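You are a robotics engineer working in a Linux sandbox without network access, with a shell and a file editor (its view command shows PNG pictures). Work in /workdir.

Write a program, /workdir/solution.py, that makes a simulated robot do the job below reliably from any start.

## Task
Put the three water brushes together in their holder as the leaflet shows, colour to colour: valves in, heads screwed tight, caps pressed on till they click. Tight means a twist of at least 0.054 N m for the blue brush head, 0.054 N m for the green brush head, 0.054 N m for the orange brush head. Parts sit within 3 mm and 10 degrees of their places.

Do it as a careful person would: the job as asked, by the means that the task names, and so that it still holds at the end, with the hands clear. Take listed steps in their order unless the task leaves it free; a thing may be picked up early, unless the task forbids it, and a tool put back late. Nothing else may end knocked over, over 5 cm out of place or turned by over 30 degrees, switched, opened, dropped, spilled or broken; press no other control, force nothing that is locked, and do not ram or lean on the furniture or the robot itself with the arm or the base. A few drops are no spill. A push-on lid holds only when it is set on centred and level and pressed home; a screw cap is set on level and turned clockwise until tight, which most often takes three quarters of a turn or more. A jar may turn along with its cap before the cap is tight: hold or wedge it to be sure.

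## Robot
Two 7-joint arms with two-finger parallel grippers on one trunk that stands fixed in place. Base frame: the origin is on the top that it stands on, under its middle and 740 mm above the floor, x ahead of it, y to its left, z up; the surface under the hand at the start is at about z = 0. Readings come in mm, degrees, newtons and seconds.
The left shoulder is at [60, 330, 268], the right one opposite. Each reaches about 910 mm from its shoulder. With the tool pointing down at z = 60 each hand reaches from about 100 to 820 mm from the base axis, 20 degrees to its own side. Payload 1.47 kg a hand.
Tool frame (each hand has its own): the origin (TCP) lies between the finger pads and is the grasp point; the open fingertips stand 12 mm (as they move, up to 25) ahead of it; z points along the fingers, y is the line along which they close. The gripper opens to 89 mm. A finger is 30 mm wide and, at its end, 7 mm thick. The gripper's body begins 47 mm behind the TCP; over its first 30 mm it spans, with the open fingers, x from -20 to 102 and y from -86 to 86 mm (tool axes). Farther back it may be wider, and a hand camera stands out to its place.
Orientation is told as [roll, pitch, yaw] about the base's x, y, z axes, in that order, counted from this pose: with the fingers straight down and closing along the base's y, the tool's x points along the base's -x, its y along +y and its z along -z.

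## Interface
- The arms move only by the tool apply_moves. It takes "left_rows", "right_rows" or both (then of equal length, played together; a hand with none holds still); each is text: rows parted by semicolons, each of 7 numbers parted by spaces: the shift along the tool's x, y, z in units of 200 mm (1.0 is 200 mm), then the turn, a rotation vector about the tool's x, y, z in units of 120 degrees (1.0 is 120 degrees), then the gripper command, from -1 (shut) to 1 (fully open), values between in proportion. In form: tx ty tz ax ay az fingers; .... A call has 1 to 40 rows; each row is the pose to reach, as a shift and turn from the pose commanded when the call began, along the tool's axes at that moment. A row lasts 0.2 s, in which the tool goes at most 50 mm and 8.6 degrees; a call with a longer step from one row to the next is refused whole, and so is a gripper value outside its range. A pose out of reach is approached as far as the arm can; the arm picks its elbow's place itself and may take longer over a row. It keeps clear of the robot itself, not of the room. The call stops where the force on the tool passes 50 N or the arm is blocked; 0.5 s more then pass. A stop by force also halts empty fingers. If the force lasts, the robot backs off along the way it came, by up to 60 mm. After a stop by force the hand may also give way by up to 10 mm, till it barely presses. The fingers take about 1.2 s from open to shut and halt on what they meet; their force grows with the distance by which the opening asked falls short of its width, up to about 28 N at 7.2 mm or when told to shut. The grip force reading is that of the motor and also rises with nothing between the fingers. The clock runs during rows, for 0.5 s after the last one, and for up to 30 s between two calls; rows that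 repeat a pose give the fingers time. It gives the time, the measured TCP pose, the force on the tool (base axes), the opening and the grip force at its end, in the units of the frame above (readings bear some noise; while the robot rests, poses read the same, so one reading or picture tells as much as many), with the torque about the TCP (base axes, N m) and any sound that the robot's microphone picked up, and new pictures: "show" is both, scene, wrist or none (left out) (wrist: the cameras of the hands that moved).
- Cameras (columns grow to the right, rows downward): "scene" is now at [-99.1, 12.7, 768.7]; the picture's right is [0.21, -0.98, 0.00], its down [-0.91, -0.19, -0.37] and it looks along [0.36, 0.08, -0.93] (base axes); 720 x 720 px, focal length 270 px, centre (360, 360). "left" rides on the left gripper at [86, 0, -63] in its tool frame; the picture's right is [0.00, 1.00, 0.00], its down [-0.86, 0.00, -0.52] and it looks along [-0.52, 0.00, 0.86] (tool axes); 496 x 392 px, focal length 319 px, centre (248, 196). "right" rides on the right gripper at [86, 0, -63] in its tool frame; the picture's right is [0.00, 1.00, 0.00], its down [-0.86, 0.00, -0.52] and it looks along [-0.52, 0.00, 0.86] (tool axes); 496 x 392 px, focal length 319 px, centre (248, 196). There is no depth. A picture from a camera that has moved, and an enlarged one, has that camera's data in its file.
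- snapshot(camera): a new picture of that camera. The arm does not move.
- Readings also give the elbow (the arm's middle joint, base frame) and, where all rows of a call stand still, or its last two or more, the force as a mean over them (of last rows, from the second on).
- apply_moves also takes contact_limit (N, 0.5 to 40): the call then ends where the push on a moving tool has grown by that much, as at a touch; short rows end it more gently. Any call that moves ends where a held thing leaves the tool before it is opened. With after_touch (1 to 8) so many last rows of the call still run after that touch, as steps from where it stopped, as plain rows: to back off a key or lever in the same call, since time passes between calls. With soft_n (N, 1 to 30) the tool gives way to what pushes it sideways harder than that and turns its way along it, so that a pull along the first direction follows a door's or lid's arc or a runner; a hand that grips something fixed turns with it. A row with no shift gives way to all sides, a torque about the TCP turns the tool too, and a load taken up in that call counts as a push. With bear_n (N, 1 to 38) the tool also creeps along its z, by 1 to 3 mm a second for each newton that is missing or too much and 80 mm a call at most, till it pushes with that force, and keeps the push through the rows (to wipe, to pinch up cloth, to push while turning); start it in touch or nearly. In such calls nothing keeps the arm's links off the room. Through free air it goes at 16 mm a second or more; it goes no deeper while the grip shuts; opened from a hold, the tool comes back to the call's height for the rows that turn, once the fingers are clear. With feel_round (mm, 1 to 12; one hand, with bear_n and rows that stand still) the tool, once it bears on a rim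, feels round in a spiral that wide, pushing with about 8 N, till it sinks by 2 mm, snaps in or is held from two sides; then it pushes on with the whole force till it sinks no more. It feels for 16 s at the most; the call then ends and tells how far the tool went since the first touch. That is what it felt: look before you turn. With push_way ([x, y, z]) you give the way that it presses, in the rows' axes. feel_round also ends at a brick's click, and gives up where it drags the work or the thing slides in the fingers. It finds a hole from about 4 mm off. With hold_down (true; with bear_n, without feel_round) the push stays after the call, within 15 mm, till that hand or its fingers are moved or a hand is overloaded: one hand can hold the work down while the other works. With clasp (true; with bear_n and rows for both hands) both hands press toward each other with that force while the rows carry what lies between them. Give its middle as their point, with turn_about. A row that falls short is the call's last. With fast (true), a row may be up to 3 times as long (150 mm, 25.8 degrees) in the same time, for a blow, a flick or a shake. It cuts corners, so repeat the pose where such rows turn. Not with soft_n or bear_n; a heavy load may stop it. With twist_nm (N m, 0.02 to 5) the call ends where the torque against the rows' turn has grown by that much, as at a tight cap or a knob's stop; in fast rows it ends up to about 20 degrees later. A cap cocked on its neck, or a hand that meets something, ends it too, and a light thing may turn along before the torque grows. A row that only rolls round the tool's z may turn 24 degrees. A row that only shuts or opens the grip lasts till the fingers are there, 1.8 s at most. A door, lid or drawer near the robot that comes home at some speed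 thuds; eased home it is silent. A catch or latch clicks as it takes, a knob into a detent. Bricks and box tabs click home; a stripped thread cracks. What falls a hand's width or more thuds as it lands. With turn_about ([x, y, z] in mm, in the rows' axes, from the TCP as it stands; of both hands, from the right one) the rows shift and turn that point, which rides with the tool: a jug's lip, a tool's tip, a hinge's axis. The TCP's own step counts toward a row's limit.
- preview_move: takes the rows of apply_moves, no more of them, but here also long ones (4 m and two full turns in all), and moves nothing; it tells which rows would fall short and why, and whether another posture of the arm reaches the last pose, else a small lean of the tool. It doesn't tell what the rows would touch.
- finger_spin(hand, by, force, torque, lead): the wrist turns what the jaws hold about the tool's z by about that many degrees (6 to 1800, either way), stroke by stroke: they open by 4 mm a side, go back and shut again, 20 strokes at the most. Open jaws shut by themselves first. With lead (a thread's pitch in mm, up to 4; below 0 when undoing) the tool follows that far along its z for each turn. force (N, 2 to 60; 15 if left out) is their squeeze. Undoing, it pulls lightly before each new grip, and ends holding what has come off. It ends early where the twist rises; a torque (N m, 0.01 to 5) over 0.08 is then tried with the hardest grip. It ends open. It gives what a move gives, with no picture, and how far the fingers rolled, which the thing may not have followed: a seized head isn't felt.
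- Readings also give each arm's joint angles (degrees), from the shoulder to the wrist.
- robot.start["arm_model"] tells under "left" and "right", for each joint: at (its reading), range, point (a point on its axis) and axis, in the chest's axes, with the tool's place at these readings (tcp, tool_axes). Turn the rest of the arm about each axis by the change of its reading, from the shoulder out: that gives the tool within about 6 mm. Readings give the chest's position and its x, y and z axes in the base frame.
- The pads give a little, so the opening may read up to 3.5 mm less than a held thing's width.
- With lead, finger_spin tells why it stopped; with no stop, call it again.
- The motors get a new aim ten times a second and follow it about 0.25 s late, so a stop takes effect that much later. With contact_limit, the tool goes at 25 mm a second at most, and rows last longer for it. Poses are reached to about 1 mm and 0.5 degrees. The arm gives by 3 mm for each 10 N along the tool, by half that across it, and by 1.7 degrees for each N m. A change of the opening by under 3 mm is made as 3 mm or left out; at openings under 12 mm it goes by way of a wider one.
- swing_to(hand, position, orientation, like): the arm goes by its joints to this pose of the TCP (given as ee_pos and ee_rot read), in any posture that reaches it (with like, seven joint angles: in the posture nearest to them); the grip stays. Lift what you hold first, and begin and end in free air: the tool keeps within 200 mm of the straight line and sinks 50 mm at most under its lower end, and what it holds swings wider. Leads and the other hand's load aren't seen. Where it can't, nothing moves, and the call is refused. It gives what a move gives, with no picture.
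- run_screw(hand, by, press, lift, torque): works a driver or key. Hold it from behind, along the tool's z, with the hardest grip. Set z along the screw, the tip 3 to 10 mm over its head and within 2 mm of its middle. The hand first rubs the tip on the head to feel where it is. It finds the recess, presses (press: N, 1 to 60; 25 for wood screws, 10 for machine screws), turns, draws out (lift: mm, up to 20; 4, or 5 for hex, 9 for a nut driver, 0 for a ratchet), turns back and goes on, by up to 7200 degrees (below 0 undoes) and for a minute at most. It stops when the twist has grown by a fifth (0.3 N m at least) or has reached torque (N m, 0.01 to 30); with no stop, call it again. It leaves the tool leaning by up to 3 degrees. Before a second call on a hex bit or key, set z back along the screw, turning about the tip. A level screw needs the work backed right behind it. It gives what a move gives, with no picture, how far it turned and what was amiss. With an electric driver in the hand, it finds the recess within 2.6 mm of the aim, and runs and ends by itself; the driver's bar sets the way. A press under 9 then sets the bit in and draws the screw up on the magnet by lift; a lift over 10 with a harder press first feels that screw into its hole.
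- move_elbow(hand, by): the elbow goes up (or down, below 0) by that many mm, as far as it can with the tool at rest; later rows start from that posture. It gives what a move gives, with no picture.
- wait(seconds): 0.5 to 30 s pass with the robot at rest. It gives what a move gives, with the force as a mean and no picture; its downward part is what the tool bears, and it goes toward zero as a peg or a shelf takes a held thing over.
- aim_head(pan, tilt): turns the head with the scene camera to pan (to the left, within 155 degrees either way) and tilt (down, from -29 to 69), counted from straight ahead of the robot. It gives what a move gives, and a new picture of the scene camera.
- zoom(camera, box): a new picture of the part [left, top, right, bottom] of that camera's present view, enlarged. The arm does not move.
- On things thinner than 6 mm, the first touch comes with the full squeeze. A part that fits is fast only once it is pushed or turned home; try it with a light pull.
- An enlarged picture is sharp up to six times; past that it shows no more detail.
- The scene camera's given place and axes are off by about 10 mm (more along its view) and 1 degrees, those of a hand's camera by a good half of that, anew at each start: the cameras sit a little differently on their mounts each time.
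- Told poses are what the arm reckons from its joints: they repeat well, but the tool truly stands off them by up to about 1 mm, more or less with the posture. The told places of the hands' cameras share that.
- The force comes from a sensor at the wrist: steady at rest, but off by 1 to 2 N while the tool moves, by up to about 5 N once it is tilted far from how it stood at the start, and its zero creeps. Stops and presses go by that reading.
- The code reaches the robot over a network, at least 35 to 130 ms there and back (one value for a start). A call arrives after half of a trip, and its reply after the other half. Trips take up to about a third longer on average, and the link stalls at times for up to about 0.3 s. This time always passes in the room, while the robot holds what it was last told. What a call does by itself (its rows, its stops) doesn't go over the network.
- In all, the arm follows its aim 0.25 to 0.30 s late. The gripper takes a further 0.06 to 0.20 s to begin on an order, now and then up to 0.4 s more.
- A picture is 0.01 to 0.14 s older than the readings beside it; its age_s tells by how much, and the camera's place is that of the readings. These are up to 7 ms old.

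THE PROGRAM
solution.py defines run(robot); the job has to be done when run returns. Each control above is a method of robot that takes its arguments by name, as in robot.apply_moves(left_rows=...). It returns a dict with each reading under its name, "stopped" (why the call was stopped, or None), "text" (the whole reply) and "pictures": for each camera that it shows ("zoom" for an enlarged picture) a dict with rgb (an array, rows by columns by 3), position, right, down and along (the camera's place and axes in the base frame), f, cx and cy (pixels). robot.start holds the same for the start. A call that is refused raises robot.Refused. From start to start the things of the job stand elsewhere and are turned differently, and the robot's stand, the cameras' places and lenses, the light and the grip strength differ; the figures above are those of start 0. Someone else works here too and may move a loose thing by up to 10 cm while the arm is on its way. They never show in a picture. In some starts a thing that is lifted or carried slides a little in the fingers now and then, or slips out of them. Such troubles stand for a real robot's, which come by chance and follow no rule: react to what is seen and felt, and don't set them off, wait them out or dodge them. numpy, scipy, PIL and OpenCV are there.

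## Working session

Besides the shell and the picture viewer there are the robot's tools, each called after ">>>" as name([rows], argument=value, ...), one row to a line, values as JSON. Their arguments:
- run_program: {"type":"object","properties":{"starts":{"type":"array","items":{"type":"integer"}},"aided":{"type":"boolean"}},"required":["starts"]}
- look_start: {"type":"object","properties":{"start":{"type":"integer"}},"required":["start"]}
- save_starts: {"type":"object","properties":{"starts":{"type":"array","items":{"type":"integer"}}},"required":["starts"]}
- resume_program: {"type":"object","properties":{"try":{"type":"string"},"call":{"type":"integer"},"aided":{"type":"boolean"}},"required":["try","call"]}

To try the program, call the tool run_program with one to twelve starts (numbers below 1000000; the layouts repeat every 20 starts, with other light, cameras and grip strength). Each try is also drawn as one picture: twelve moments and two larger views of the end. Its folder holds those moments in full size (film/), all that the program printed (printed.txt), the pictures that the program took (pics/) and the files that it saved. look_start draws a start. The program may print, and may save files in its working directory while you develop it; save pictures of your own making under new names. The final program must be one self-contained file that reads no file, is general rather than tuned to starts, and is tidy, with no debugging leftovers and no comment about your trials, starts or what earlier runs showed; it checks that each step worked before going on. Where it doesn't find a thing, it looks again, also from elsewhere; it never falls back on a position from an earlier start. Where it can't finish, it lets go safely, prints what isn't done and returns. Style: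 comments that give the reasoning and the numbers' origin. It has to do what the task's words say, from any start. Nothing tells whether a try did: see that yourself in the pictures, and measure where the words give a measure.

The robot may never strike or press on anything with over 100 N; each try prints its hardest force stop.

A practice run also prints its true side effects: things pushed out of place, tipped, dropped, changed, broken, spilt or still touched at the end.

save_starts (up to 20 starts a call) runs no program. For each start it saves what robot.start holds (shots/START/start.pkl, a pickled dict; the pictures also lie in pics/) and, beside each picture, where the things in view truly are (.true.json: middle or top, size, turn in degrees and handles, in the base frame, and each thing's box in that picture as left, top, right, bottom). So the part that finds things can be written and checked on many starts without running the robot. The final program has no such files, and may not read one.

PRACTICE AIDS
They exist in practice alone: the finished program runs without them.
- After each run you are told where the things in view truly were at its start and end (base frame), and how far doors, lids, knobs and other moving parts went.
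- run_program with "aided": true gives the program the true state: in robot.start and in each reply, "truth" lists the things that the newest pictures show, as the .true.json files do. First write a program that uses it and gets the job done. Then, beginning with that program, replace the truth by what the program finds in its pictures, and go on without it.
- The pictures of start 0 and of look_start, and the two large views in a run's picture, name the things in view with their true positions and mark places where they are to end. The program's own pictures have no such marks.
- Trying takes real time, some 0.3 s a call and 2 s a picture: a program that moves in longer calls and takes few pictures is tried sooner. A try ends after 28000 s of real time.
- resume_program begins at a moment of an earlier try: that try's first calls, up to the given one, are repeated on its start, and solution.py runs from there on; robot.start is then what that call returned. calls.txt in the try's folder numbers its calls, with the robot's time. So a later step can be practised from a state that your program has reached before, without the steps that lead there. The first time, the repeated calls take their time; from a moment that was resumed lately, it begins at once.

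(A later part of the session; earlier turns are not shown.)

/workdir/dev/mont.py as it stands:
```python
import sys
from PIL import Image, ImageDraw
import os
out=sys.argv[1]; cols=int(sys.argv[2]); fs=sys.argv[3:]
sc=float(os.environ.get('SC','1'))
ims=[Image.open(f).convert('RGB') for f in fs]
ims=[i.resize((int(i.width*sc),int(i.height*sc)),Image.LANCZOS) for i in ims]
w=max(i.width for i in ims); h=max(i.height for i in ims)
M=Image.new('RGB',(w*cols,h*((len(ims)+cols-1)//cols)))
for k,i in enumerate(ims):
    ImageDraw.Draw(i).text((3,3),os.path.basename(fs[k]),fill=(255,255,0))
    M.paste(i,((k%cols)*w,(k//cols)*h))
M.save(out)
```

```bash
cd /workdir; cat src/i_plan.py src/d_world.py
```

```text
# ---------------------------------------------------------------------------------------------------
# Choosing how to grip a part and how to set it in
# ---------------------------------------------------------------------------------------------------

STAND_OFF = 55.0  # how far from a part the hand looks at it before it closes in

Hold = collections.namedtuple("Hold", "tool cost fit_to_set")
Grasp = collections.namedtuple("Grasp", "hand tool opening way posture cost")
Nudge = collections.namedtuple("Nudge", "hand posture part tool stroke rolls after")


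@functools.lru_cache
def holds(kind):
    """Tool poses in a part's frame that have its axis between the pads, the hand on its +x side."""
    shape, found = shape_of(kind, COLOURS[0]), []
    (first, last), tip = shape.grip, fingertip(2 * shape.radius)
    pad_middle, pad_half = np.array([0, tip - PAD_LENGTH / 2]), np.array([PAD_HALF_WIDTH, PAD_LENGTH / 2]) - PAD_CORNER
    wanted = min(14, last - first - 0.8)  # the length of axis between the pads that holds a part straight
    axis = np.arange(-80, 80, 0.1)[:, None] * UP
    # The pads reach past the axis by depth: nearly to the table, half as far, or (standing parts) to their middle.
    depths = {shape.radius - 1.3: 0.0, shape.radius / 2: 1.5, PAD_HALF_WIDTH: 0.0}
    for lean, side, depth in itertools.product(range(0, 151, 15), (1, -1), depths):
        tool = turn(y=lean) @ frame((0, 0, 0), -UP, (side, 0, 0))
        tool[0, 3] = PAD_CORNER - depth - (pad_middle @ tool[0, :3:2] - pad_half @ np.abs(tool[0, :3:2]))
        on_pad = corner_distance(np.abs(carry(inverse(tool), axis)[:, ::2] - pad_middle) - pad_half) < PAD_CORNER
        low, high = axis[on_pad, 2][[0, -1]]
        for inset in np.linspace(0.8, last - first - wanted, 1 + int(last - first) // 14):
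            rise = first + inset - low if lean <= 90 else last - inset - high
            length = min(last, high + rise) - max(first, low + rise)
            # The own camera should see the part's lower end and its seat from the side, not from above.
            camera = shift(z=rise) @ tool @ CAMERA_MOUNT
            view, below = unit(camera[:3, 3] - first * UP), carry(inverse(camera), -np.arange(0, 31, 6)[:, None] * UP)
            cost = 1.5 * view[2] ** 2 + 3 * (np.abs(below[:, 1]) > CAMERA_SPREAD * below[:, 2]).mean()
            cost += depths[depth] + 3 * max(0, 1 - length / wanted) + (lean > 135)
            # A part that is held by its very end swings under its weight, and is lost after a short slide.
            cost += 4 * ((max(first, low + rise) + length / 2 - np.mean(shape.grip)) / (last - first) * 2) ** 2
            found.append(Hold(shift(z=rise) @ tool, cost, lean <= 105 and (shape.square or abs(view[2]) < 0.9)))
    return found


def off_the_table(tool, opening, gap):
    """A tool pose, raised if the fingers would be nearer to the table than this."""
    return shift(z=max(0, gap - (carry_balls(tool, gripper_balls(opening)) @ (0, 0, 1, -1)).min())) @ tool


def crowding(room, wanted):
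    return 3 * np.maximum(0, 1 - room / wanted) ** 2


def plan_setting(hand, part, hold, seat, leeway=0.0):
    """From which side to set a part, held like this, on its seat: (turn about the seat, posture, cost).

    With some leeway the fingers may come down on the brush or the holder that much before the part is home.
    """
    world, shape = hand.world, part.shape
    turns = np.array([turn(z=angle) for angle in range(0, 360, 90 if shape.square else 20)])
    tools = seat @ turns @ hold
    load = gripper_balls(2 * shape.radius + 10)
    lift = shift(z=shape.sinks + 35)
    ways = np.stack([lift @ tools, tools, tools @ shift(z=-STAND_OFF / 2), tools @ shift(z=-STAND_OFF)], 1)
    large = world.clearance(carry_balls(ways, load[load[:, 3] > 4]), part).min(1)
    fingers = world.clearance(carry_balls(tools, gripper_balls(2 * shape.radius)), part)
    best, mouth = (None, None, np.inf), carry(seat, ring(shape.radius, shape.sinks)[::4])
    for k in np.flatnonzero((large > 3 - leeway) & (fingers > 0.3 - leeway)):
        posture, cost = hand.postures(ways[k], load)
        eye = (shift(z=shape.sinks + 8) @ tools[k] @ CAMERA_MOUNT)[:3, 3]
        cost += crowding(large[k], 12) + 3 * world.blocked(mouth, eye, NO_SCREENS, world.brush(part.colour)).mean()
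        best = min(best, (turns[k], posture, cost), key=lambda option: option[2])
    return best


def clear_grasps(part, world, to_set):
    """The grasps for which the gripper has room, the cheapest first: (cost, hold, tool, opening, way)."""
    shape, options, chance = part.shape, [], np.random.default_rng(part.failures)
    usable = [k for k, hold in enumerate(holds(part.kind)) if hold.fit_to_set or not to_set]
    rolls = np.array([turn(z=angle) for angle in range(0, 360, 90 if shape.square else 15)])
    index = np.repeat(usable, len(rolls))
    tools = np.vstack([part.pose @ rolls @ holds(part.kind)[k].tool for k in usable])
    keep = (tools[:, 2, 2] < -0.45) & (np.abs(tools[:, 2, 1]) < 0.55)
    index, tools = index[keep], tools[keep]
    body = carry_balls(part.pose, shape.balls * (1, 1, 1, 0.8))
    bedded_in = world.clearance(body, part)  # below zero for a part that is stuck half way onto its seat
    # The hand closes in from above, within the plane of its pads, or else along its fingers.
    from_above = unit(UP - tools[:, 2, 1, None] * tools[:, :3, 1])
    approaches = ((from_above, 0), (-tools[:, :3, 2], 0.5))
    plays = ((6, 0), (2.2, 1.2))  # the gap between a pad and the part, and the cost of making do with that
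    for (play, price), (ways, toll) in itertools.product(plays, approaches):
        opening = 2 * (shape.radius + play)
        alive, room = np.arange(len(tools)), np.full(len(tools), np.inf)
        for back, least in ((0, 0.8), (8, 1.5), (22, 1.5), (38, 1.5), (STAND_OFF, 4)):
            balls = carry_balls(tools[alive], gripper_balls(opening))
            balls[..., :3] += back * ways[alive, None]
            # Large balls are drawn less exactly and ride farther from the camera's aim: 3 mm more for them.
            balls[..., 3] += 3 * (balls[..., 3] > 6)
            gaps = world.clearance(balls, part)
            if back:
                room[alive] = np.minimum(room[alive], gaps)
                lifted = body[None].repeat(len(alive), 0)
                lifted[..., :3] += back * ways[alive, None]
                gaps[world.clearance(lifted, part) < min(bedded_in, 0) - 0.5] = 0
            alive = alive[gaps > least]
        for k in alive:
            cost = holds(part.kind)[index[k]].cost + price + toll + crowding(room[k], 7)
            cost += 5 * abs(tools[k, 2, 1]) + 8 * max(0, tools[k, 2, 2] + 0.65)
            cost += chance.uniform(0, 2 * part.failures)  # what has failed is not tried in just the same way
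            options.append((cost, index[k], tools[k], opening, ways[k]))
    return sorted(options, key=lambda option: option[0])


def plan_grasp(part, hands, seat=None):
    """The best grasp of a part; with a seat, one in which it can be set there without gripping it anew."""
    settings, postures, best = {}, {}, None
    for cost, k, tool, opening, way in clear_grasps(part, hands[0].world, seat is not None):
        if best is not None and (cost + 1 > best.cost or len(postures) > 60):
            break
        for hand in hands:
            # Grasps that differ by a few mm only are alike to the arm.
            key = (hand.name, *np.round(tool[:3, :3], 1).flat, *np.round(tool[:3, 3] / 12), *np.round(way, 1))
            if key not in postures:
                postures[key] = hand.postures([shift(*STAND_OFF * way) @ tool, tool], gripper_balls(opening))
            posture, total = postures[key][0], cost + postures[key][1]
            if seat is not None and total < (np.inf if best is None else best.cost):
                if (hand.name, k) not in settings:
                    settings[hand.name, k] = plan_setting(hand, part, holds(part.kind)[k].tool, seat)[2]
                total += settings[hand.name, k]
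            if total < (np.inf if best is None else best.cost):
                best = Grasp(hand, inverse(part.pose) @ tool, opening, way, posture, total)
    return best


@contextlib.contextmanager
def imagined(part, place):
    """Plan as if a part were somewhere else."""
    real, part.pose = part.pose, place
    try:
        yield
    finally:
        part.pose = real


def placings(hand, part, foot):
    """The ways in which a hand can put what it holds on this spot: (cost, pose at rest, tool, posture)."""
    world, shape, hold, options = hand.world, part.shape, inverse(hand.in_hand), []
    upright = part.kind == "valve" and hold[2, 2] < -0.45
    load = gripper_balls(2 * shape.radius + 10)
    for yaw in range(0, 360, 45):
        place = resting_poses(shape, foot, [yaw])[1 if upright else 0]
        # Pads that reach past the part would meet the table first; the part then falls the last bit.
        tool = off_the_table(place @ hold, 2 * shape.radius + 10, 1)
        room = world.clearance(carry_balls(shift(z=10) @ tool, load), part)
        if room > 8 and world.distance(carry(place, shape.balls[:, :3]), part, floor=False).min() > 30:
            posture, cost = hand.postures([shift(z=STAND_OFF) @ tool, tool], load)
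            if posture is not None:
                options.append((cost + 0.15 * np.abs(posture - hand.q).sum(), place, tool, posture))
    return sorted(options, key=lambda option: option[0])


def plan_putting_aside(hand, part, hands):
    """Where to put a held part so that it can be gripped well afterwards: (pose at rest, tool, posture)."""
    world, best, usable = hand.world, (np.inf,), 0
    spots = np.array([(x, y, 0.0) for x in range(130, 500, 25) for y in range(-200, 450, 25)])
    # Free table at hand height is wanted, and some way off the holder, where the brushes will stand.
    space = np.minimum(world.distance(spots + 8 * UP, part, floor=False),
                       np.linalg.norm((spots - world.holder[:3, 3]) * (1, 0.6, 0), axis=1) - 55)
    merit = np.minimum(space, 100) - 0.05 * np.linalg.norm(spots - hand.tool[:3, 3], axis=1)
    for _ in range(12):
        foot = spots[merit.argmax()]
        merit[np.linalg.norm(spots - foot, axis=1) < 60] = -np.inf
        for cost, place, tool, posture in placings(hand, part, foot)[:5]:
            if best[0] > 2.5:
                with imagined(part, place):
                    grasp = plan_grasp(part, hands, world.seat(part))
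                cost = cost / 2 + (100 if grasp is None else grasp.cost)
                best = min(best, (cost, place, tool, posture), key=lambda option: option[0])
        usable += best[0] < 100
        if best[0] < 3 + usable:  # the longer the search, the less choosy
            break
    if np.isinf(best[0]):
        raise Setback(f"there is no free place for the {part}")
    return best[1:]


def neighbours(part, world):
    """The loose parts that lie so near to this one that a finger may not fit between them."""
    balls = carry_balls(part.pose, part.shape.balls)
    return [one for one in world.parts if one is not part and one.pose is not None and not one.seated
            and (one.distance(balls[:, :3]) - balls[:, 3]).min() < 16]


def grip_room(part, world):
    """The room for a plain grasp from above: that on its tighter side, and a share of that on both."""
    tools = np.array([part.pose @ turn(z=roll) @ hold.tool for roll in range(0, 360, 90) for hold in holds(part.kind)])
    balls = gripper_balls(2 * part.shape.radius + 6)
    gaps = world.distance(carry(tools[tools[:, 2, 2] < -0.8], balls[:, :3]), part, floor=False) - balls[:, 3]
    sides = np.array([gaps[:, side * balls[:, 1] >= 0].min(1) for side in (-1, 1)])
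    return (np.minimum(sides.min(0), 8) + 0.3 * np.minimum(sides, 18).sum(0)).max(initial=-50)


def nudges(part, world):
    """How a part can be shifted without running into anything: (its pose afterwards, its move, whether it rolls).

    A round part rolls across, a head in an arc about its tip. A long part is pushed from an end, though
    never by its bristles; a short or a standing one can be pushed any way.
    """
    shape, lies, options = part.shape, abs(part.pose[2, 2]) < 0.4, []
    crest, last = carry(part.pose, np.outer((np.mean(shape.grip), shape.length), UP))
    for far in (-18, -12, -6, 6, 12, 18) if lies and not shape.square else ():
        move = far * heading(part.yaw + 90)
        arc = shift(*last) @ turn(z=np.degrees(-far / np.linalg.norm(last - crest))) @ shift(*-last)
        options.append(((arc if shape.droop else shift(*move)) @ part.pose, move, True))
    step = 15 if part.kind == "valve" or not lies else 360 if shape.droop else 180
    for angle, far in itertools.product(range(0, 360, step), (20, 45) if step == 15 else (15, 30, 45, 65)):
        move = far * heading(part.yaw + angle)
        options.append((shift(*move) @ part.pose, move, False))
    for after, move, rolls in options:
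        # Pushed, it gets over the holder's flat tabs, which its balls clear when lifted; rolled, it comes back.
        start, end = (carry_balls(shift(z=0 if rolls else 4) @ one, shape.balls) for one in (part.pose, after))
        if world.clearance(np.linspace(start, end, 9), part).min() > min(world.clearance(start, part), 0.5) - 0.5:
            yield after, move, rolls


def rolling_tips(part, move, up):
    """Where shut fingertips that lean this way can begin to roll a part, the best first, and their stroke.

    They go about twice as far as the part, which has to stay under their end face: that is flat for 12 mm
    to either side.
    """
    axis, far = unit(np.cross(UP, move)), np.linalg.norm(move)
    normal = unit(up - (up @ axis) * axis)
    face = np.cross(axis, normal)
    crest = carry(part.pose, [np.mean(part.shape.grip) * UP])[0] + part.shape.radius * normal
    asides = sorted(np.arange(-11, 12 - far, 2), key=lambda aside: abs(aside + far / 2))
    return [frame(crest + aside * face, -up, side * face) for aside in asides for side in (1, -1)], move + far * face


def pushing_tips(part, move, up):
    """The same for a push. The tips come down 4 mm short of the part: low on it, or high to pass over the board."""
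    way, across = unit(move), unit(np.cross(UP, move))
    corners = carry(part.pose, np.vstack([corners for _, corners in part.shape.pieces]))
    end = corners.mean(0) * (1, 1, 0) + ((corners - corners.mean(0)) @ way).min() * way
    return [frame(end - (half + 4) * way + aside * across + z * UP, -up, side * wide)
            for z in (corners[:, 2].min() + 3, corners[:, 2].max() - 4.5)
            for wide, half in ((across, 7), (way, PAD_HALF_WIDTH))
            for aside in (0, -half / 2, half / 2) for side in (1, -1)], move + 4 * way


def strokes(part, move, rolls, world):
    """The clear strokes that give a part this move, with the hand upright or leaning: (cost, first pose, stroke)."""
    load, ahead = gripper_balls(0), unit(move)
    for lean in (0 * UP, ahead, -ahead, np.cross(UP, ahead), np.cross(ahead, UP)):
        tips, stroke = (rolling_tips if rolls else pushing_tips)(part, move, unit(UP + 0.45 * lean))  # 24 degrees
        tools = np.array([off_the_table(tip @ shift(z=-fingertip(0)), 0, 2) for tip in tips])
        path = np.array([shift(z=STAND_OFF / 2)] + [shift(*stroke * share) for share in np.linspace(0, 1, 6)])
        rooms = world.clearance(carry_balls(path[:, None] @ tools, load), part).min(0)
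        apart = (part.distance(carry(tools, load[:, :3])) - load[:, 3]).min(1)
        for k in np.flatnonzero((rooms > 1.2) & (rolls | (apart > 2))):
            yield crowding(rooms[k], 4) + k / len(tips) + 3 * lean.any(), tools[k], stroke


def prospect(wanted, part, after, world):
    """The room to grip the wanted part once a part is nudged to this pose.

    In a narrow gap a first nudge may gain nothing by itself, so what a second one would add counts half.
    """
    with imagined(part, after):
        places = [after] + [one[0] for one in nudges(part, world)]
    rooms = []
    for place in places:
        with imagined(part, place):
            rooms.append(grip_room(wanted, world))
    return (rooms[0] + max(rooms)) / 2


def plan_nudge(wanted, hands):
    """The nudge, of this part or of a neighbour, that leads to the most room to grip it; or None."""
    world, options = hands[0].world, []
    now, chance = grip_room(wanted, world), np.random.default_rng(wanted.failures)
    for part in [wanted] + neighbours(wanted, world):
        for after, move, rolls in nudges(part, world):
            ways = sorted(strokes(part, move, rolls, world), key=lambda way: way[0])[:12]
            if ways:
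                gain = prospect(wanted, part, after, world) - now - 0.03 * np.linalg.norm(move)
                gain += chance.uniform(0, 2 * wanted.failures)  # after failures, any change is worth a try
                if gain > 0.3:
                    options += [(cost - gain, part, tool, stroke, rolls, after) for cost, tool, stroke in ways]
    for _, part, tool, stroke, rolls, after in sorted(options, key=lambda option: option[0])[:80]:
        for hand in sorted(hands, key=lambda one: np.linalg.norm(one.arm.shoulder - part.middle)):
            posture, _ = hand.postures([shift(z=STAND_OFF) @ tool, tool, shift(*stroke) @ tool], gripper_balls(0))
            if posture is not None:
                return Nudge(hand, posture, part, tool, stroke, rolls, after)
    return None


# ---------------------------------------------------------------------------------------------------
# What is in the way
# ---------------------------------------------------------------------------------------------------

MAP_CORNER, MAP_CELL, MAP_SHAPE = np.array([-100.0, -400.0]), 2.0, (420, 520)
TALLEST = 280.0  # of the things on the table: a leaflet's easel, with 15 mm to spare
ARM_GAP = 45.0  # the robot itself halts an arm where the models of the two are about 32 mm apart
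NO_SCREENS = ([], np.zeros((0, 4)))


class World:
    """The obstacles, as signed distances."""

    def __init__(self):
        # Till the table is mapped the hands stay at the height at which they start, above all on it.
        self.floor, self.walls = 270.0, np.array([600.0, 484.0])
        self.bare, self.clutter = None, None  # maps: where the table is bare, and the distance from clutter
        # Boxes are (pose, half sizes). The head's mast stands between the arms: foot, foot plate and pole.
        self.boxes = {"foot": (shift(), (48, 48, 75)), "plate": (shift(-15, 0, 88), (85, 30, 22)),
                      "pole": (shift(-45), (75, 38, 900))}
        # Right of the map lies another job, with an easel of its own.
        self.boxes["next job"] = (shift(y=MAP_CORNER[1] - 1030), (1000, 1000, TALLEST))
        self.pedestals, self.parts, self.holder, self.arm_gap = [], [], None, ARM_GAP

    def box_distance(self, points):
        return np.min([corner_distance(np.abs((points - place[:3, 3]) @ place[:3, :3]) - half)
                       for place, half in self.boxes.values()], 0)

    def part_distance(self, points, without=None):
        return np.min([np.full(points.shape[:-1], np.inf)] + [
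            part.distance(points) for part in self.parts if part is not without and part.pose is not None], 0)

    def ground(self, places):
        """The height of what a thing would lie on at these places: the table, the board or the holder."""
        heights = np.zeros(places.shape[:-1])
        for place, half in (self.boxes[name] for name in ("board", "holder") if name in self.boxes):
            heights[(np.abs((places - place[:2, 3]) @ place[:2, :2]) < half[:2]).all(-1)] = 2 * half[2]
        return heights

    def fixed_distance(self, points):
        gaps = [(self.walls - points[..., :2]).min(-1), self.box_distance(points)]
        gaps += [np.maximum(np.linalg.norm(points[..., :2] - p[:2], axis=-1) - 64, points[..., 2] - 20)
                 for p in self.pedestals]  # the flanges on which the arms stand
        if self.clutter is not None:
            # What is not known more exactly is taken to be as bad as the leaflet's easel on top of the
            # palette: 40 mm straight up from its outline, then rising at 68 degrees.
            cells = np.moveaxis((points[..., :2] - MAP_CORNER) / MAP_CELL, -1, 0)
            side = ndimage.map_coordinates(self.clutter, cells, order=1, mode="nearest") - 3
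            height = points[..., 2]
            gaps.append(np.max([side, 0.927 * side + 0.375 * (height - 40), height - TALLEST], 0))
        return np.min(gaps, 0)

    def distance(self, points, without=None, floor=True):
        gaps = np.minimum(self.fixed_distance(points), self.part_distance(points, without))
        return np.minimum(gaps, points[..., 2] - self.floor) if floor else gaps

    def clearance(self, balls, without=None):
        return (self.distance(balls[..., :3], without) - balls[..., 3]).min(-1)

    def brush(self, colour):
        return [part for part in self.parts if part.seated and part.colour == colour]

    def blocked(self, points, eye, screens, without=()):
        """Which points are hidden from an eye by a fixed box, a seated part, or screens: (boxes, balls)."""
        boxes = [box for name, box in self.boxes.items() if name in ("foot", "plate", "pole", "holder", "board")]
        boxes += [(part.pose @ shift(z=part.shape.length / 2), part.shape.bounds(0)[-1] * (1, 1, 0.5))
                  for part in self.parts if part.seated and part not in without]
        places, halves = (np.array(column) for column in zip(*boxes, *screens[0]))
        rays = points + 3 * unit(eye - points) - eye  # a point on a box's own face is not hidden by it
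        first, way = (eye - places[:, None, :3, 3]) @ places[:, :3, :3], rays @ places[:, :3, :3] + 1e-9
        middle, reach = -first / way, halves[:, None] / np.abs(way)
        in_box = np.maximum((middle - reach).max(-1), 0) < np.minimum((middle + reach).min(-1), 1)
        centres, radii = screens[1][:, :3] - eye, screens[1][:, 3:]
        along, square = centres @ rays.T, (rays ** 2).sum(1)
        share = np.clip(along / square, 0, 1)
        in_ball = (centres ** 2).sum(1)[:, None] - 2 * share * along + share ** 2 * square < radii ** 2
        return in_box.any(0) | in_ball.any(0)

    def hidden(self, points, picture, without=()):
        return self.blocked(points, picture.camera[:3, 3], picture.screens, without)

    def seat(self, part):
        """Where a part belongs, with the x axis of the holder."""
        return self.holder @ shift(0, (COLOURS.index(part.colour) - 1) * SOCKET_PITCH, part.shape.seat - SOCKET_DEPTH)
```

```bash
cd /workdir/runs/034_start8674/pics; SC=0.75 python /workdir/dev/mont.py /workdir/pics/m.png 4 198_zoom.png 200_zoom.png 222_zoom.png 224_zoom.png 229_zoom.png 230_zoom.png 232_zoom.png 233_zoom.png 280_zoom.png 301_zoom.png 303_zoom.png 325_zoom.png; sed -n 190,247p ../calls.txt | awk '{printf "%s:%s:%s ", $1,$2,substr($4,1,1)}'
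```

```text
190:451.8:a 191:451.9:z 192:453.3:a 193:453.4:z 194:454.4:a 195:456.7:a 196:459.1:s 197:460.1:a 198:460.1:z 199:460.4:z 200:461.8:a 201:461.9:z 202:462.1:z 203:463.5:a 204:467.5:a 205:468.5:a 206:469.5:a 207:471.8:a 208:472.8:a 209:473.8:a 210:476.0:a 211:477.0:a 212:479.1:a 213:480.1:a 214:482.2:a 215:483.3:a 216:484.3:a 217:486.4:a 218:487.4:a 219:488.4:a 220:490.7:a 221:491.7:a 222:493.6:a 223:494.6:a 224:496.8:a 225:498.0:a 226:499.0:a 227:501.1:a 228:502.1:a 229:504.1:a 230:505.1:a 231:506.1:a 232:508.2:a 233:509.2:a 234:510.3:a 235:512.5:a 236:513.5:a 237:514.5:a 238:516.8:a 239:517.8:a 240:519.8:s 241:520.8:a 242:522.4:a 243:524.7:s 244:526.5:s 245:528.2:s 246:528.3:z 247:532.4:s 
```

View /workdir/pics/m.png

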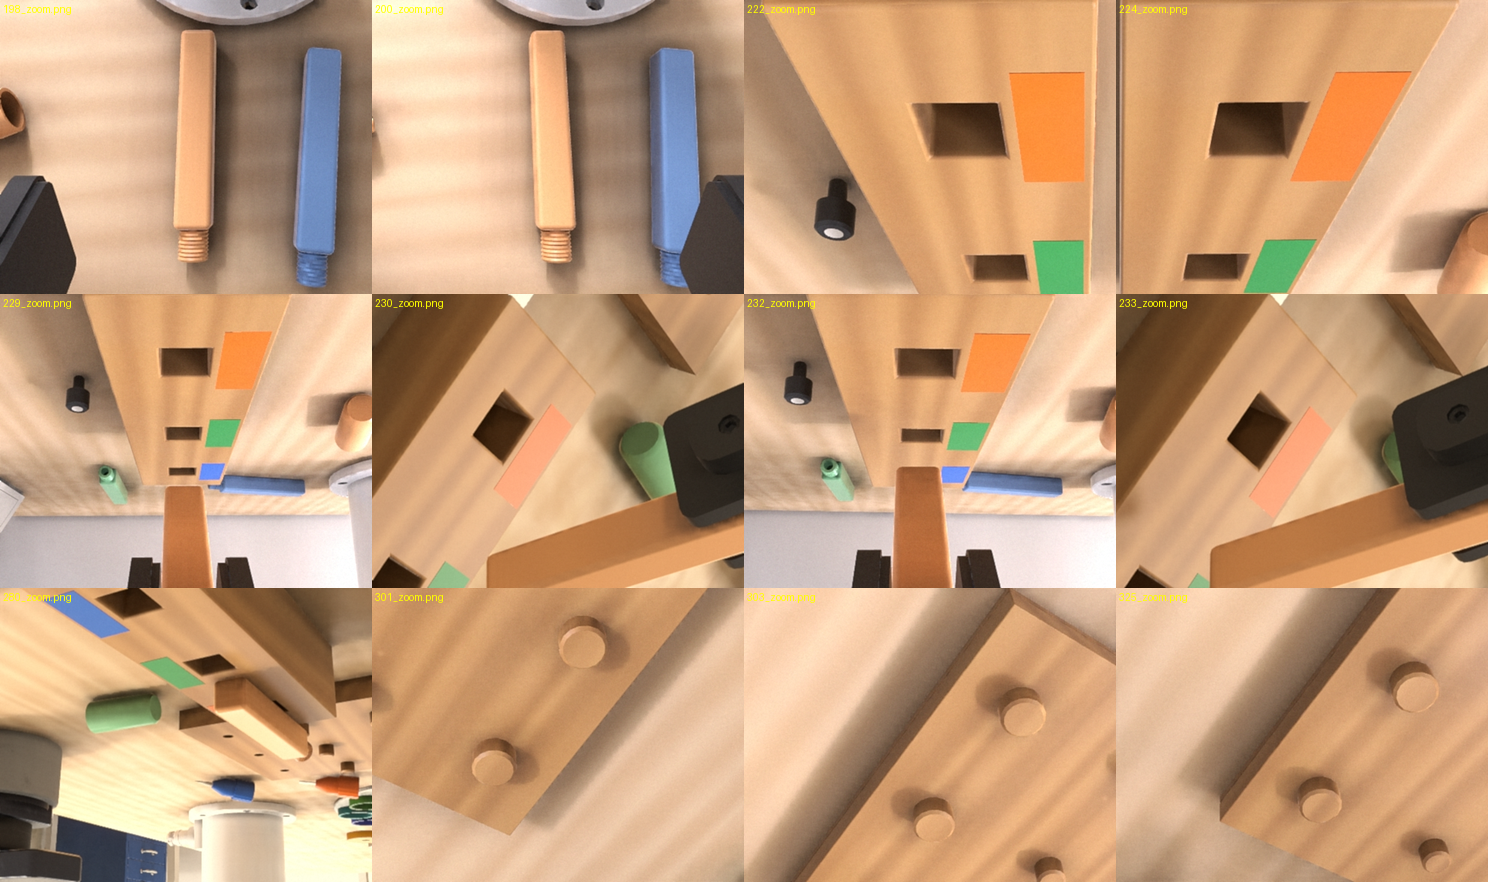

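```bash
cd /workdir; export OMP_NUM_THREADS=1; cat dev/data.py | head -70; cat runs/034_start8674/pics/229_zoom.json; cat src/b_geom.py | head -80; sed -n 1,60p src/c_arm.py
```

```text
import glob,pickle,numpy as np,cv2,os
SRC=''.join(open(f).read() for f in sorted(glob.glob('/workdir/src/*.py')))
exec(SRC)
np.set_printoptions(precision=2,suppress=True,linewidth=190)
def load_calls(path):
    out=[]
    with open(path,'rb') as f:
        while True:
            try: c=pickle.load(f)
            except Exception: break
            if isinstance(c[2],dict):
                for p in c[2]['pictures'].values(): p['rgb']=cv2.imdecode(p['rgb'],1)
            out.append(c)
    return out
def survey(n):
    C=load_calls(f'/workdir/runs/0{13 if n<10 else 14}_start{n}/calls.pkl'); wide=[];zoom=[];truth={}; rd=dict(C[0][2])
    for name,kw,r in C:
        if not isinstance(r,dict): continue
        rd.update(r)
        for t in r.get('truth') or []: truth[(t['name'],*np.round(np.array(t['centre'][:2])/1))]=t
        if name=='snapshot': wide.append((kw['camera'],r['pictures'][kw['camera']],dict(rd)))
        if name=='zoom': zoom.append((kw['camera'],r['pictures']['zoom'],dict(rd)))
    T=[]
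    for t in truth.values():
        if not any(u['name']==t['name'] and np.linalg.norm(np.subtract(u['centre'],t['centre']))<9 for u in T): T.append(t)
    return C[0][2],wide,zoom,T

class FakeRobot:
    def __init__(s,start): s.start=start
def rig(start):
    rd=dict(start); world=World(); r=FakeRobot(start)
    L,R=[Hand(r,n,rd,world) for n in('left','right')]; L.other,R.other=R,L; world.pedestals=[L.arm.shoulder,R.arm.shoulder]
    return rd,world,{'left':L,'right':R}
def pictures_of(n):
    st,wide,zoom,T=survey(n); rd,world,H=rig(st); W=[];Z=[]
    for out,src in((W,wide),(Z,zoom)):
        for h,p,r in src: rd.update(r); out.append(Picture(p,H[h]))
    for h in H.values():
        own=[p for p in W if p.hand is h]
        g=np.dstack([MAP_POINTS,np.zeros(MAP_SHAPE)])[50:210:4,75:435:4]
        h.table_tint=np.median(np.vstack([tint(p.sample(p.rgb,p.project(g)))[p.inside(p.project(g))] for p in own]),0)
        calibrate(h,own)
    return world,H,W,Z,T
def loadw(n):
    world,H,W,Z,T=pictures_of(n); w,cal=pickle.load(open(f'/tmp/w{n}.pkl','rb'))
    world.__dict__.update(w.__dict__); world.parts=[]
    for k,h in H.items(): h.camera_error,h.table_tint=cal[k]
    return world,H,W,Z,T
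def overlay(p,shape,P,size=240,r=None,col=(255,0,255)):
    c=p.project(carry(P,[(0,0,shape.length/2)]))[0]; r=r or (shape.length/2+8)*p.focal/np.linalg.norm(P[:3,3]-p.camera[:3,3]); S=size/2/r
    im=cv2.warpAffine(p.rgb,np.array([[S,0,size/2-S*c[0]],[0,S,size/2-S*c[1]]]),(size,size),flags=cv2.INTER_CUBIC).clip(0,255).astype(np.uint8)
    for _,pts,_ in outline_of(shape.pieces,shape.mark)(P,p):
        for a in (p.project(carry(P,pts))-c)*S+size/2: cv2.circle(im,(int(round(a[0])),int(round(a[1]))),0,col,-1)
    return im
def sheet(ims,cols,path='/workdir/pics/m.png'):
    ims=ims+[ims[0]*0]*(-len(ims)%cols)
    cv2.imwrite(path,np.vstack([np.hstack(ims[i:i+cols]) for i in range(0,len(ims),cols)])[...,::-1])
def note(*a,**k): pass
{"position": [264.4, -44.0, 113.2], "right": [-1.0, 0.0063, 0.0004], "down": [0.0019, 0.2339, 0.9722], "along": [0.006, 0.9722, -0.2339], "f": 539.9, "cx": 231.9, "cy": 264.6, "age_s": 0.041}

# ---------------------------------------------------------------------------------------------------
# Geometry
# ---------------------------------------------------------------------------------------------------

UP = np.array([0.0, 0.0, 1.0])
TOOL_DOWN = np.diag([-1.0, 1.0, -1.0])  # the tool's axes at roll = pitch = yaw = 0


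class Setback(Exception):
    """A step did not work, but may work if it is tried afresh."""


class Refusal(Setback):
    """The robot would not do as it was told, and has not moved."""


class DeadEnd(Setback):
    """No clear way to a pose or a posture was found."""


def unit(v):
    v = np.asarray(v, float)
    return v / np.linalg.norm(v, axis=-1, keepdims=True)


def pose(axes=np.eye(3), origin=(0, 0, 0)):
    result = np.eye(4)
    result[:3, :3], result[:3, 3] = axes, origin
    return result


def shift(x=0.0, y=0.0, z=0.0):
    return pose(origin=(x, y, z))


def turn(x=0.0, y=0.0, z=0.0):
    """The pose that turns by this rotation vector."""
    return pose(Rotation.from_rotvec([x, y, z], degrees=True).as_matrix())


def frame(origin, z, x):
    """The pose with this z axis whose x axis comes nearest to x."""
    y = unit(np.cross(z, x))
    return pose(np.column_stack([np.cross(y, unit(z)), y, unit(z)]), origin)


def inverse(a):
    return np.linalg.inv(a)


def carry(a, points):
    """The points of frame a (or of a stack of frames), told in the frame that a is told in."""
    return np.asarray(points, float) @ np.swapaxes(a[..., :3, :3], -1, -2) + a[..., None, :3, 3]


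def rotation_vector(a):
    return Rotation.from_matrix(a[:3, :3]).as_rotvec(degrees=True)


def heading(degrees):
    return np.array([np.cos(np.radians(degrees)), np.sin(np.radians(degrees)), 0.0])


def direction(azimuth, rise):
    return heading(azimuth) * np.cos(np.radians(rise)) + UP * np.sin(np.radians(rise))


def tilt_of(a):
    """How far the z axis of a pose leans from straight up."""
    return np.degrees(np.arccos(np.clip(a[2, 2], -1, 1)))


def corner_distance(excess):
    """Signed distance from a box or a cylinder, given how far the points lie beyond each of its faces."""
    return np.linalg.norm(np.maximum(excess, 0), axis=-1) + np.minimum(excess.max(-1), 0)


# ---------------------------------------------------------------------------------------------------
# The robot's shape and kinematics
# ---------------------------------------------------------------------------------------------------

FULL_OPENING = 89.0
PAD_HALF_WIDTH, PAD_LENGTH, PAD_CORNER = 15.5, 40.0, 3.0  # measured in pictures of the fingers
CAMERA_MOUNT = frame((86, 0, -63), (-0.5171, 0, 0.8559), (0, 1, 0))  # in the tool frame, as specified
CAMERA_SPREAD = 196 / 319  # half the height of its picture over its focal length


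def fingertip(opening):
    """How far the fingertips stand ahead of the TCP: they swing on 55 mm links from 12 (open) to 25."""
    return np.sqrt(55 ** 2 - (opening / 2 - 8.95) ** 2) - 30.04


def gripper_balls(opening):
    """The gripper as rows of (x, y, z, radius) in the tool frame, measured in pictures of it.

    The fingers are drawn tightly, since they have to pass between things; the rest has 3 to 5 mm to spare.
    """
    y, tip = opening / 2, fingertip(opening)
    finger = [(x, y + 3.5, tip - 3.5, 3.5) for x in np.linspace(-12, 12, 7)]
    finger += [(x, y + 3.5, tip - z, 3.5) for x in (-12, 12) for z in np.linspace(8, 36.5, 7)]
    finger += [(x, y + 8, tip - z, 5.5) for x in (-3.5, 3.5) for z in (14, 22, 30, 38)]
    finger += [(0, v, z, 11) for v, z in np.linspace((y + 8, tip - 46), (47 + 0.35 * opening, -49), 4)]
    body = [(0, v, z, 30) for v in (-28, 0, 28) for z in (-73, -100)]
    body += [(0, v, z, 42) for v in (-14, 14) for z in (-132, -165)]
    body += [(-42, 0, -95, 24), (-42, 0, -113, 24), (55, 0, -100, 24), (86, 0, -78, 23), (92, 0, -90, 23)]
    return np.vstack([finger, np.multiply(finger, (1, -1, 1, 1)), body])


def finger_boxes(opening):
    """The pads and the fingers' backs as (pose, half sizes) in the tool frame, with half a mm to spare."""
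    y, tip = opening / 2, fingertip(opening)
    return [(shift(0, side * (y + out), tip - back), half) for side in (-1, 1)
            for out, back, half in ((3.5, 20, (16, 4, 20.5)), (10, 29, (9, 4, 19)))]


def thinned(balls):
    """Every large ball and every fourth small one: enough where centimetres are kept free."""
    return balls[(balls[:, 3] > 6) | (np.arange(len(balls)) % 4 == 0)]


def carry_balls(a, balls):
    centres = carry(a, balls[:, :3])
    return np.concatenate([centres, np.broadcast_to(balls[:, 3:], centres.shape[:-1] + (1,))], -1)


def gap_between(a, b):
    """The least gap between two sets of balls, for each entry of a stack."""
    apart = np.linalg.norm(a[..., :, None, :3] - b[..., None, :, :3], axis=-1)
    return (apart - a[..., :, None, 3] - b[..., None, :, 3]).min((-1, -2))


class Arm:
    """Kinematics of one arm from the robot's own model; most methods work on a stack of postures."""

    def __init__(self, start, name):
```

```bash
cd /workdir; cat dev/harness.py | sed -n 1,14p; sed -n 43,120p dev/harness.py; sed -n 168,192p runs/034_start8674/calls.txt | awk '{printf "%s:%s:%s ", $1,$2,substr($4,1,1)}'; ls runs/034_start8674/film
```

```text
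# ======== dev harness (not part of the final program) ========
import pickle as _pk, sys as _sys, time as _time, os as _os, traceback as _tb
_job = run
_fit0,_fits,_Picture0,_cases,_world=fit,[],Picture,[],[]
class Picture(_Picture0):
    def __init__(s,data,hand):
        _Picture0.__init__(s,data,hand); s.call=data.get('call'); s.tool=hand.tool; _world[:]=[hand.world]
def fit(outline,start,pictures,spread,reaches,hidden=None,pivot=0.0,slack=0.7):
    r=_fit0(outline,start,pictures,spread,reaches,hidden,pivot,slack)
    _fits.append(dict(model={n:c.cell_contents for n,c in zip(outline.__code__.co_freevars,outline.__closure__)},start=start,spread=spread,reaches=reaches,pivot=pivot,slack=slack,place=r[0],support=r[1],
        pics=[dict(call=p.call,hand=p.hand.name,err=p.hand.camera_error,tint=p.hand.table_tint,screens=p.screens,told=p.told,tool=p.tool) for p in pictures if len(pictures)<5]))
    return r
def note(what,**kw):
                else: rep=getattr(s._r,name)(**kw)
            except s.Refused as e:
                s._keep(name,kw,str(e)); print('  #%d %s REFUSED %s'%(s.n,name,e)); raise
            for p in (rep.get('pictures') or {}).values(): p['call']=s.n
            s._keep(name,kw,rep)
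            h=kw.get('hand') or kw.get('camera') or ('left' if 'left_rows' in kw else 'right')
            if name in('snapshot','zoom'): print('  #%d %s %s'%(s.n,name,h))
            else:
                extra=[l for l in rep['text'].split('\n') if not l.startswith(('stopped','t:','left_','right_','chest','left joints','right joints','head pan','truth'))]
                print('  #%d t%.0f %s %s'%(s.n,rep['t'],name[:6],h[0]),rep[h+'_ee_pos'],rep[h+'_ee_rot'],'F',rep[h+'_contact_force'],'Tz',rep[h+'_torque'][2],'w',rep[h+'_grip_width'],'q',[round(x) for x in rep[h+'_joint angles']],
                      {k:_short(v) for k,v in kw.items() if k not in('hand','position','orientation','left_rows','right_rows','push_way')} or '',(rep['stopped'] or '')[:140],extra or '')
            return rep
        return f
def load_calls(path,upto=None):
    out=[]
    with open(path,'rb') as f:
        while upto is None or len(out)<=upto:
            try: c=_pk.load(f)
            except Exception: break
            if isinstance(c[2],dict):
                for p in c[2]['pictures'].values(): p['rgb']=cv2.imdecode(p['rgb'],1)
            out.append(c)
    return out
def run(robot):
    out=_sys.stdout; _sys.stdout=open('log.txt','w',buffering=1); t0=_time.process_time()
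    global REC
    REC=_Rec(robot,load_calls(*REPLAY) if REPLAY else None)
    if FRESH: _fresh(robot)
    try: _job(REC)
    except Exception: _tb.print_exc(file=_sys.stdout)
    import resource; print('cpu',round(_time.process_time()-t0),'MB',resource.getrusage(0).ru_maxrss//1024); _sys.stdout.flush()
    out.write(''.join([l for l in open('log.txt') if not l.startswith(('  ','*','Done'))][-4:])[-400:]); _sys.stdout=out
def _state(hands,what,**kw):
    w=hands[0].world
    _pk.dump(dict(what=what,call=REC.n,kw=kw,world={k:v for k,v in w.__dict__.items() if k not in('parts','bare')},parts=[(p.kind,p.colour,p.pose,p.seated,p.failures) for p in w.parts],
        readings={k:v for k,v in hands[0].readings.items() if k not in('pictures','truth','text')},hands=[(h.name,h.held and w.parts.index(h.held),h.in_hand) for h in hands]),open('states.pkl','ab'))
_route0,_drag0,_aside0,_grasp0=Hand.route,plan_nudge,plan_putting_aside,plan_grasp
def _route(s,goal):
    try: return _route0(s,goal)
    except Setback:
        ends=np.array([s.q,goal]); print('* NOWAY',s.name,np.degrees(ends).round().tolist(),s.room(ends).round().tolist(),[f.name for f in _tb.extract_stack()[-6:-2]]); _state([s,s.other],'route',goal=goal); raise
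Hand.route=_route
def plan_nudge(part,hands):
    _state(hands,'drag',part=hands[0].world.parts.index(part)); return _drag0(part,hands)
def plan_putting_aside(hand,part,hands):
    _state(hands,'aside',hand=hand.name,part=hand.world.parts.index(part)); return _aside0(hand,part,hands)

def _fresh(robot):
    """a new program in the middle of an earlier try: what was seated then is told to it"""
    global add_holder
    d,call=FRESH; plain=not _os.path.exists(d+'/calls.pkl')
    first=_pk.load(open('/workdir/shots/'+d.split('start')[-1]+'/start.pkl','rb')) if plain else load_calls(d+'/calls.pkl',0)[0][2]
    REC.start=dict(first); REC.start.update({k:v for k,v in robot.start.items() if k!='pictures'})
    REC.f=open('calls.pkl','wb'); REC._keep('start',{},REC.start)
    seated,done,n=[],[],0
    if plain:  # call = number of parts done
        seated=[k<call for k in range(12)]; done=[str(Part(k,c)) for k in KINDS for c in COLOURS][:call]
    with open('/dev/null' if plain else d+'/cases.pkl','rb') as f:
        while True:
            try: c=_pk.load(f)
            except Exception: break
            if c['call']<=call and c['parts']: seated=[p[3] for p in c['parts']]
    for l in [] if plain else open(d+'/log.txt'):
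        if l.startswith('  #'): n=int(l.split()[0][1:])
        if l.startswith('Done') and n<=call: done.append(l[6:].strip())
    add0,mount0=add_holder,Job.mount
    def add_holder(world,place):
        add0(world,place)
        for p,s in zip(world.parts,seated):
            if s: p.seated,p.pose=True,world.seat(p)@shift(z=THREAD_RISE*(p.kind=='head' and str(p) not in done))
    Job.mount=lambda s,p: True if str(p) in done else mount0(s,p)
    Job.awkward_parts=lambda s: []
168:421.0:z 169:422.2:a 170:422.3:z 171:423.1:a 172:425.3:a 173:426.1:a 174:427.3:a 175:429.5:a 176:431.1:a 177:432.5:a 178:434.1:a 179:435.3:a 180:437.3:s 181:438.7:s 182:440.1:s 183:441.4:s 184:443.4:s 185:444.8:s 186:446.2:s 187:447.6:s 188:448.7:s 189:450.6:s 190:451.8:a 191:451.9:z 192:453.3:a 00_0s.png
01_34s.png
02_144s.png
03_214s.png
04_338s.png
05_467s.png
06_732s.png
07_1014s.png
08_1256s.png
09_1469s.png
10_1812s.png
11_2080s.png
```

```bash
cd /workdir; grep -h "in hand" runs/02[5-8]_*/log.txt runs/033_*/log.txt | sed -E 's/\* in hand (valve of the [a-z]+ brush|[a-z]+ ([a-z]+)) n=([0-9]) support=([0-9.]+).*/\2 \3 \4/' | awk '{k=(NF==2)?"valve":$1; n=$(NF-1); s=int($NF*10)/10; c[k" n="n" "s]++} END{for(x in c) print x, c[x]}' | sort | awk '{k=$1" "$2; if(k!=p){printf "\n%s: ",k; p=k} printf "%s:%s ",$3,$4}'; echo; grep "in hand" runs/02[4-8]_*/log.txt runs/033_*/log.txt | python -c "
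import sys,re,ast
for l in sys.stdin:
    t=ast.literal_eval(l.split('turned=')[1]); m=ast.literal_eval(l.split('moved=')[1].split(' turned')[0]); s=float(re.search('support=([0-9.]+)',l)[1])
    if max(map(abs,t))>5 or max(map(abs,m))>5 or s<0.5: print(l.strip().replace('runs/','').replace('/log.txt:* in hand',''))
" | head -70
```

```text
barrel n=1: 0:1 0.2:1 0.3:1 0.5:1 0.6:9 0.7:14 0.8:10 0.9:3 
barrel n=2: 0.6:29 0.7:64 0.8:75 0.9:12 
cap n=2: 0.4:3 0.5:35 0.6:93 0.7:64 0.8:16 0.9:3 
head n=2: 0.3:2 0.4:43 0.5:99 0.6:57 0.7:13 
valve n=1: 0.4:1 0.5:6 0.6:3 0.7:2 
valve n=2: 0.5:8 0.6:27 0.7:88 0.8:79 
024_start20 blue head n=2 support=0.52 moved=[4.14, 0.59, 1.08] turned=[0.66, -8.16, 0.08]
024_start21 orange barrel n=2 support=0.81 moved=[-7.24, 0.25, -0.82] turned=[0.06, 4.18, -0.3]
024_start21 valve of the blue brush n=2 support=0.65 moved=[-1.31, -0.1, 0.28] turned=[-0.14, 7.94, 0.02]
024_start21 orange head n=2 support=0.49 moved=[0.98, 0.26, 1.7] turned=[-0.75, -3.65, -0.08]
024_start27 green head n=2 support=0.45 moved=[-0.49, -0.19, 0.06] turned=[-0.16, -0.27, -0.01]
024_start27 green head n=2 support=0.49 moved=[0.39, 0.01, 0.03] turned=[-0.05, -0.65, -0.01]
024_start28 valve of the orange brush n=2 support=0.63 moved=[1.03, 0.25, 0.04] turned=[0.12, -5.76, 0.0]
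025_start31 blue head n=2 support=0.48 moved=[0.87, 0.1, 0.38] turned=[-0.23, -1.32, 0.0]
025_start33 orange head n=2 support=0.4 moved=[-0.46, 0.15, -0.48] turned=[-0.02, -0.45, -0.01]
025_start34 orange barrel n=1 support=0.31 moved=[-0.0, 3.01, 0.65] turned=[1.78, 0.0, 0.08]
025_start34 valve of the green brush n=1 support=0.48 moved=[-0.0, -0.22, 0.02] turned=[0.2, 0.0, -0.0]
025_start35 green head n=2 support=0.48 moved=[0.01, -0.05, 0.2] turned=[-0.68, 0.09, 0.0]
025_start36 green head n=2 support=0.49 moved=[0.97, -0.12, 0.98] turned=[-0.46, -5.56, -0.06]
025_start36 blue head n=2 support=0.49 moved=[2.52, 0.04, 1.5] turned=[0.06, -1.61, 0.0]
025_start36 blue head n=2 support=0.47 moved=[0.28, 0.02, 0.6] turned=[-0.38, -0.62, 0.0]
025_start37 blue head n=2 support=0.49 moved=[0.24, 0.17, 0.56] turned=[-0.24, -0.37, 0.01]
025_start38 orange head n=2 support=0.41 moved=[-1.06, -0.07, -1.46] turned=[-0.27, -3.6, -0.0]
025_start38 orange head n=2 support=0.39 moved=[0.4, 0.09, 0.06] turned=[0.2, -1.27, 0.01]
026_start36 orange head n=2 support=0.48 moved=[0.31, -0.01, -0.08] turned=[0.02, -0.38, 0.0]
026_start36 orange cap n=2 support=0.47 moved=[-0.07, 0.03, 0.23] turned=[0.09, -0.39, 0.0]
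026_start40 green head n=2 support=0.46 moved=[0.74, -0.13, 1.53] turned=[0.16, -1.87, 0.01]
026_start40 green head n=2 support=0.46 moved=[0.72, -0.0, 0.53] turned=[-0.12, -2.01, -0.0]
026_start43 green barrel n=2 support=0.71 moved=[-5.2, 0.02, -0.48] turned=[0.06, 2.78, 0.05]
026_start44 orange head n=2 support=0.49 moved=[-2.41, -0.11, 1.38] turned=[-0.79, 0.01, 0.01]
026_start44 green head n=2 support=0.59 moved=[0.69, -0.05, 0.29] turned=[-0.08, -5.71, -0.01]
026_start44 green head n=2 support=0.47 moved=[0.47, -1.26, 1.49] turned=[0.96, -0.9, -0.0]
026_start44 blue head n=2 support=0.46 moved=[-0.88, -0.16, 0.25] turned=[-0.19, 0.63, -0.0]
026_start44 blue head n=2 support=0.45 moved=[-0.06, -0.08, -0.23] turned=[0.04, -0.35, 0.0]
026_start44 orange cap n=2 support=0.48 moved=[0.23, 0.13, 0.3] turned=[1.12, 0.0, 0.0]
026_start45 green head n=2 support=0.45 moved=[0.77, -0.24, 0.18] turned=[-0.32, -0.58, -0.0]
026_start45 green head n=2 support=0.46 moved=[0.15, -0.02, -0.01] turned=[0.16, -0.36, 0.0]
026_start46 green head n=2 support=0.4 moved=[-0.52, 0.22, -0.05] turned=[0.24, -0.06, 0.01]
026_start46 green head n=2 support=0.44 moved=[-0.01, -0.16, -0.03] turned=[-0.29, -0.55, 0.01]
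026_start52 green barrel n=1 support=0.0 moved=[0.0, 0.0, 0.0] turned=[0.0, -0.0, -0.0]
026_start52 green head n=2 support=0.39 moved=[-0.68, -0.24, 0.39] turned=[-0.32, -0.11, -0.01]
026_start52 green head n=2 support=0.45 moved=[-0.04, 0.36, 0.03] turned=[0.58, 0.4, 0.01]
028_start41 green head n=2 support=0.48 moved=[0.43, 0.0, 1.03] turned=[0.25, 0.06, 0.02]
028_start41 blue head n=2 support=0.46 moved=[0.07, -0.09, 0.89] turned=[-0.16, -0.5, -0.0]
028_start41 blue head n=2 support=0.49 moved=[0.32, -0.03, 0.05] turned=[-0.09, -0.8, 0.0]
028_start42 green head n=2 support=0.46 moved=[-0.59, -0.0, 0.18] turned=[0.28, -0.07, -0.01]
028_start55 green head n=2 support=0.49 moved=[-0.35, 0.14, 0.16] turned=[-0.13, 0.94, 0.0]
028_start55 green head n=2 support=0.47 moved=[-0.37, -0.38, -0.05] turned=[-0.44, 1.14, -0.0]
028_start55 blue head n=2 support=0.49 moved=[0.27, 0.08, 0.87] turned=[0.12, -1.09, -0.01]
028_start56 orange head n=2 support=0.48 moved=[-0.65, 0.06, 0.36] turned=[0.27, 0.21, 0.0]
028_start60 green head n=2 support=0.45 moved=[0.14, 0.06, 0.36] turned=[0.13, -1.23, -0.0]
028_start70 green head n=2 support=0.42 moved=[0.58, -0.06, 1.98] turned=[0.42, -1.89, 0.0]
028_start70 green head n=2 support=0.43 moved=[0.69, 0.05, 0.46] turned=[-0.33, -1.54, 0.01]
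033_start211 orange head n=2 support=0.69 moved=[2.32, 0.11, 2.11] turned=[-0.03, -9.35, 0.01]
033_start211 blue head n=2 support=0.48 moved=[0.77, -0.1, 0.05] turned=[-0.1, -1.61, -0.0]
033_start253 green head n=2 support=0.49 moved=[0.27, -0.16, 0.64] turned=[0.56, -0.5, 0.0]
033_start274 orange barrel n=1 support=0.28 moved=[-0.0, 2.89, 0.91] turned=[2.13, 0.0, 0.08]
033_start274 green head n=2 support=0.49 moved=[-0.05, -0.25, 1.54] turned=[-0.67, 1.25, -0.0]
033_start274 green head n=2 support=0.48 moved=[-0.19, -0.1, 0.11] turned=[-0.27, -0.06, -0.0]
033_start274 orange cap n=2 support=0.49 moved=[0.05, 0.38, 0.01] turned=[0.23, 0.01, -0.0]
033_start295 orange head n=2 support=0.45 moved=[0.69, -0.0, 0.02] turned=[-0.06, -1.41, 0.0]
033_start295 green head n=2 support=0.47 moved=[0.73, -0.43, 0.49] turned=[-0.2, -1.91, -0.0]
033_start337 green head n=2 support=0.45 moved=[1.28, -0.01, 0.59] turned=[0.13, -2.24, 0.0]
033_start337 green head n=2 support=0.47 moved=[1.2, -0.01, -0.21] turned=[-0.16, -1.51, 0.0]
033_start337 blue head n=2 support=0.43 moved=[0.5, -0.58, 0.29] turned=[0.09, -1.15, -0.02]
033_start400 green head n=2 support=0.47 moved=[0.57, 0.12, 0.22] turned=[0.03, -1.19, -0.01]
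033_start447 green head n=2 support=0.48 moved=[0.62, 0.02, 0.24] turned=[0.02, -1.99, -0.01]
033_start447 blue head n=2 support=0.49 moved=[0.48, 0.16, -0.09] turned=[0.34, -0.37, 0.01]
033_start447 orange cap n=2 support=0.64 moved=[2.29, -0.17, -0.18] turned=[0.29, -8.79, 0.01]
```

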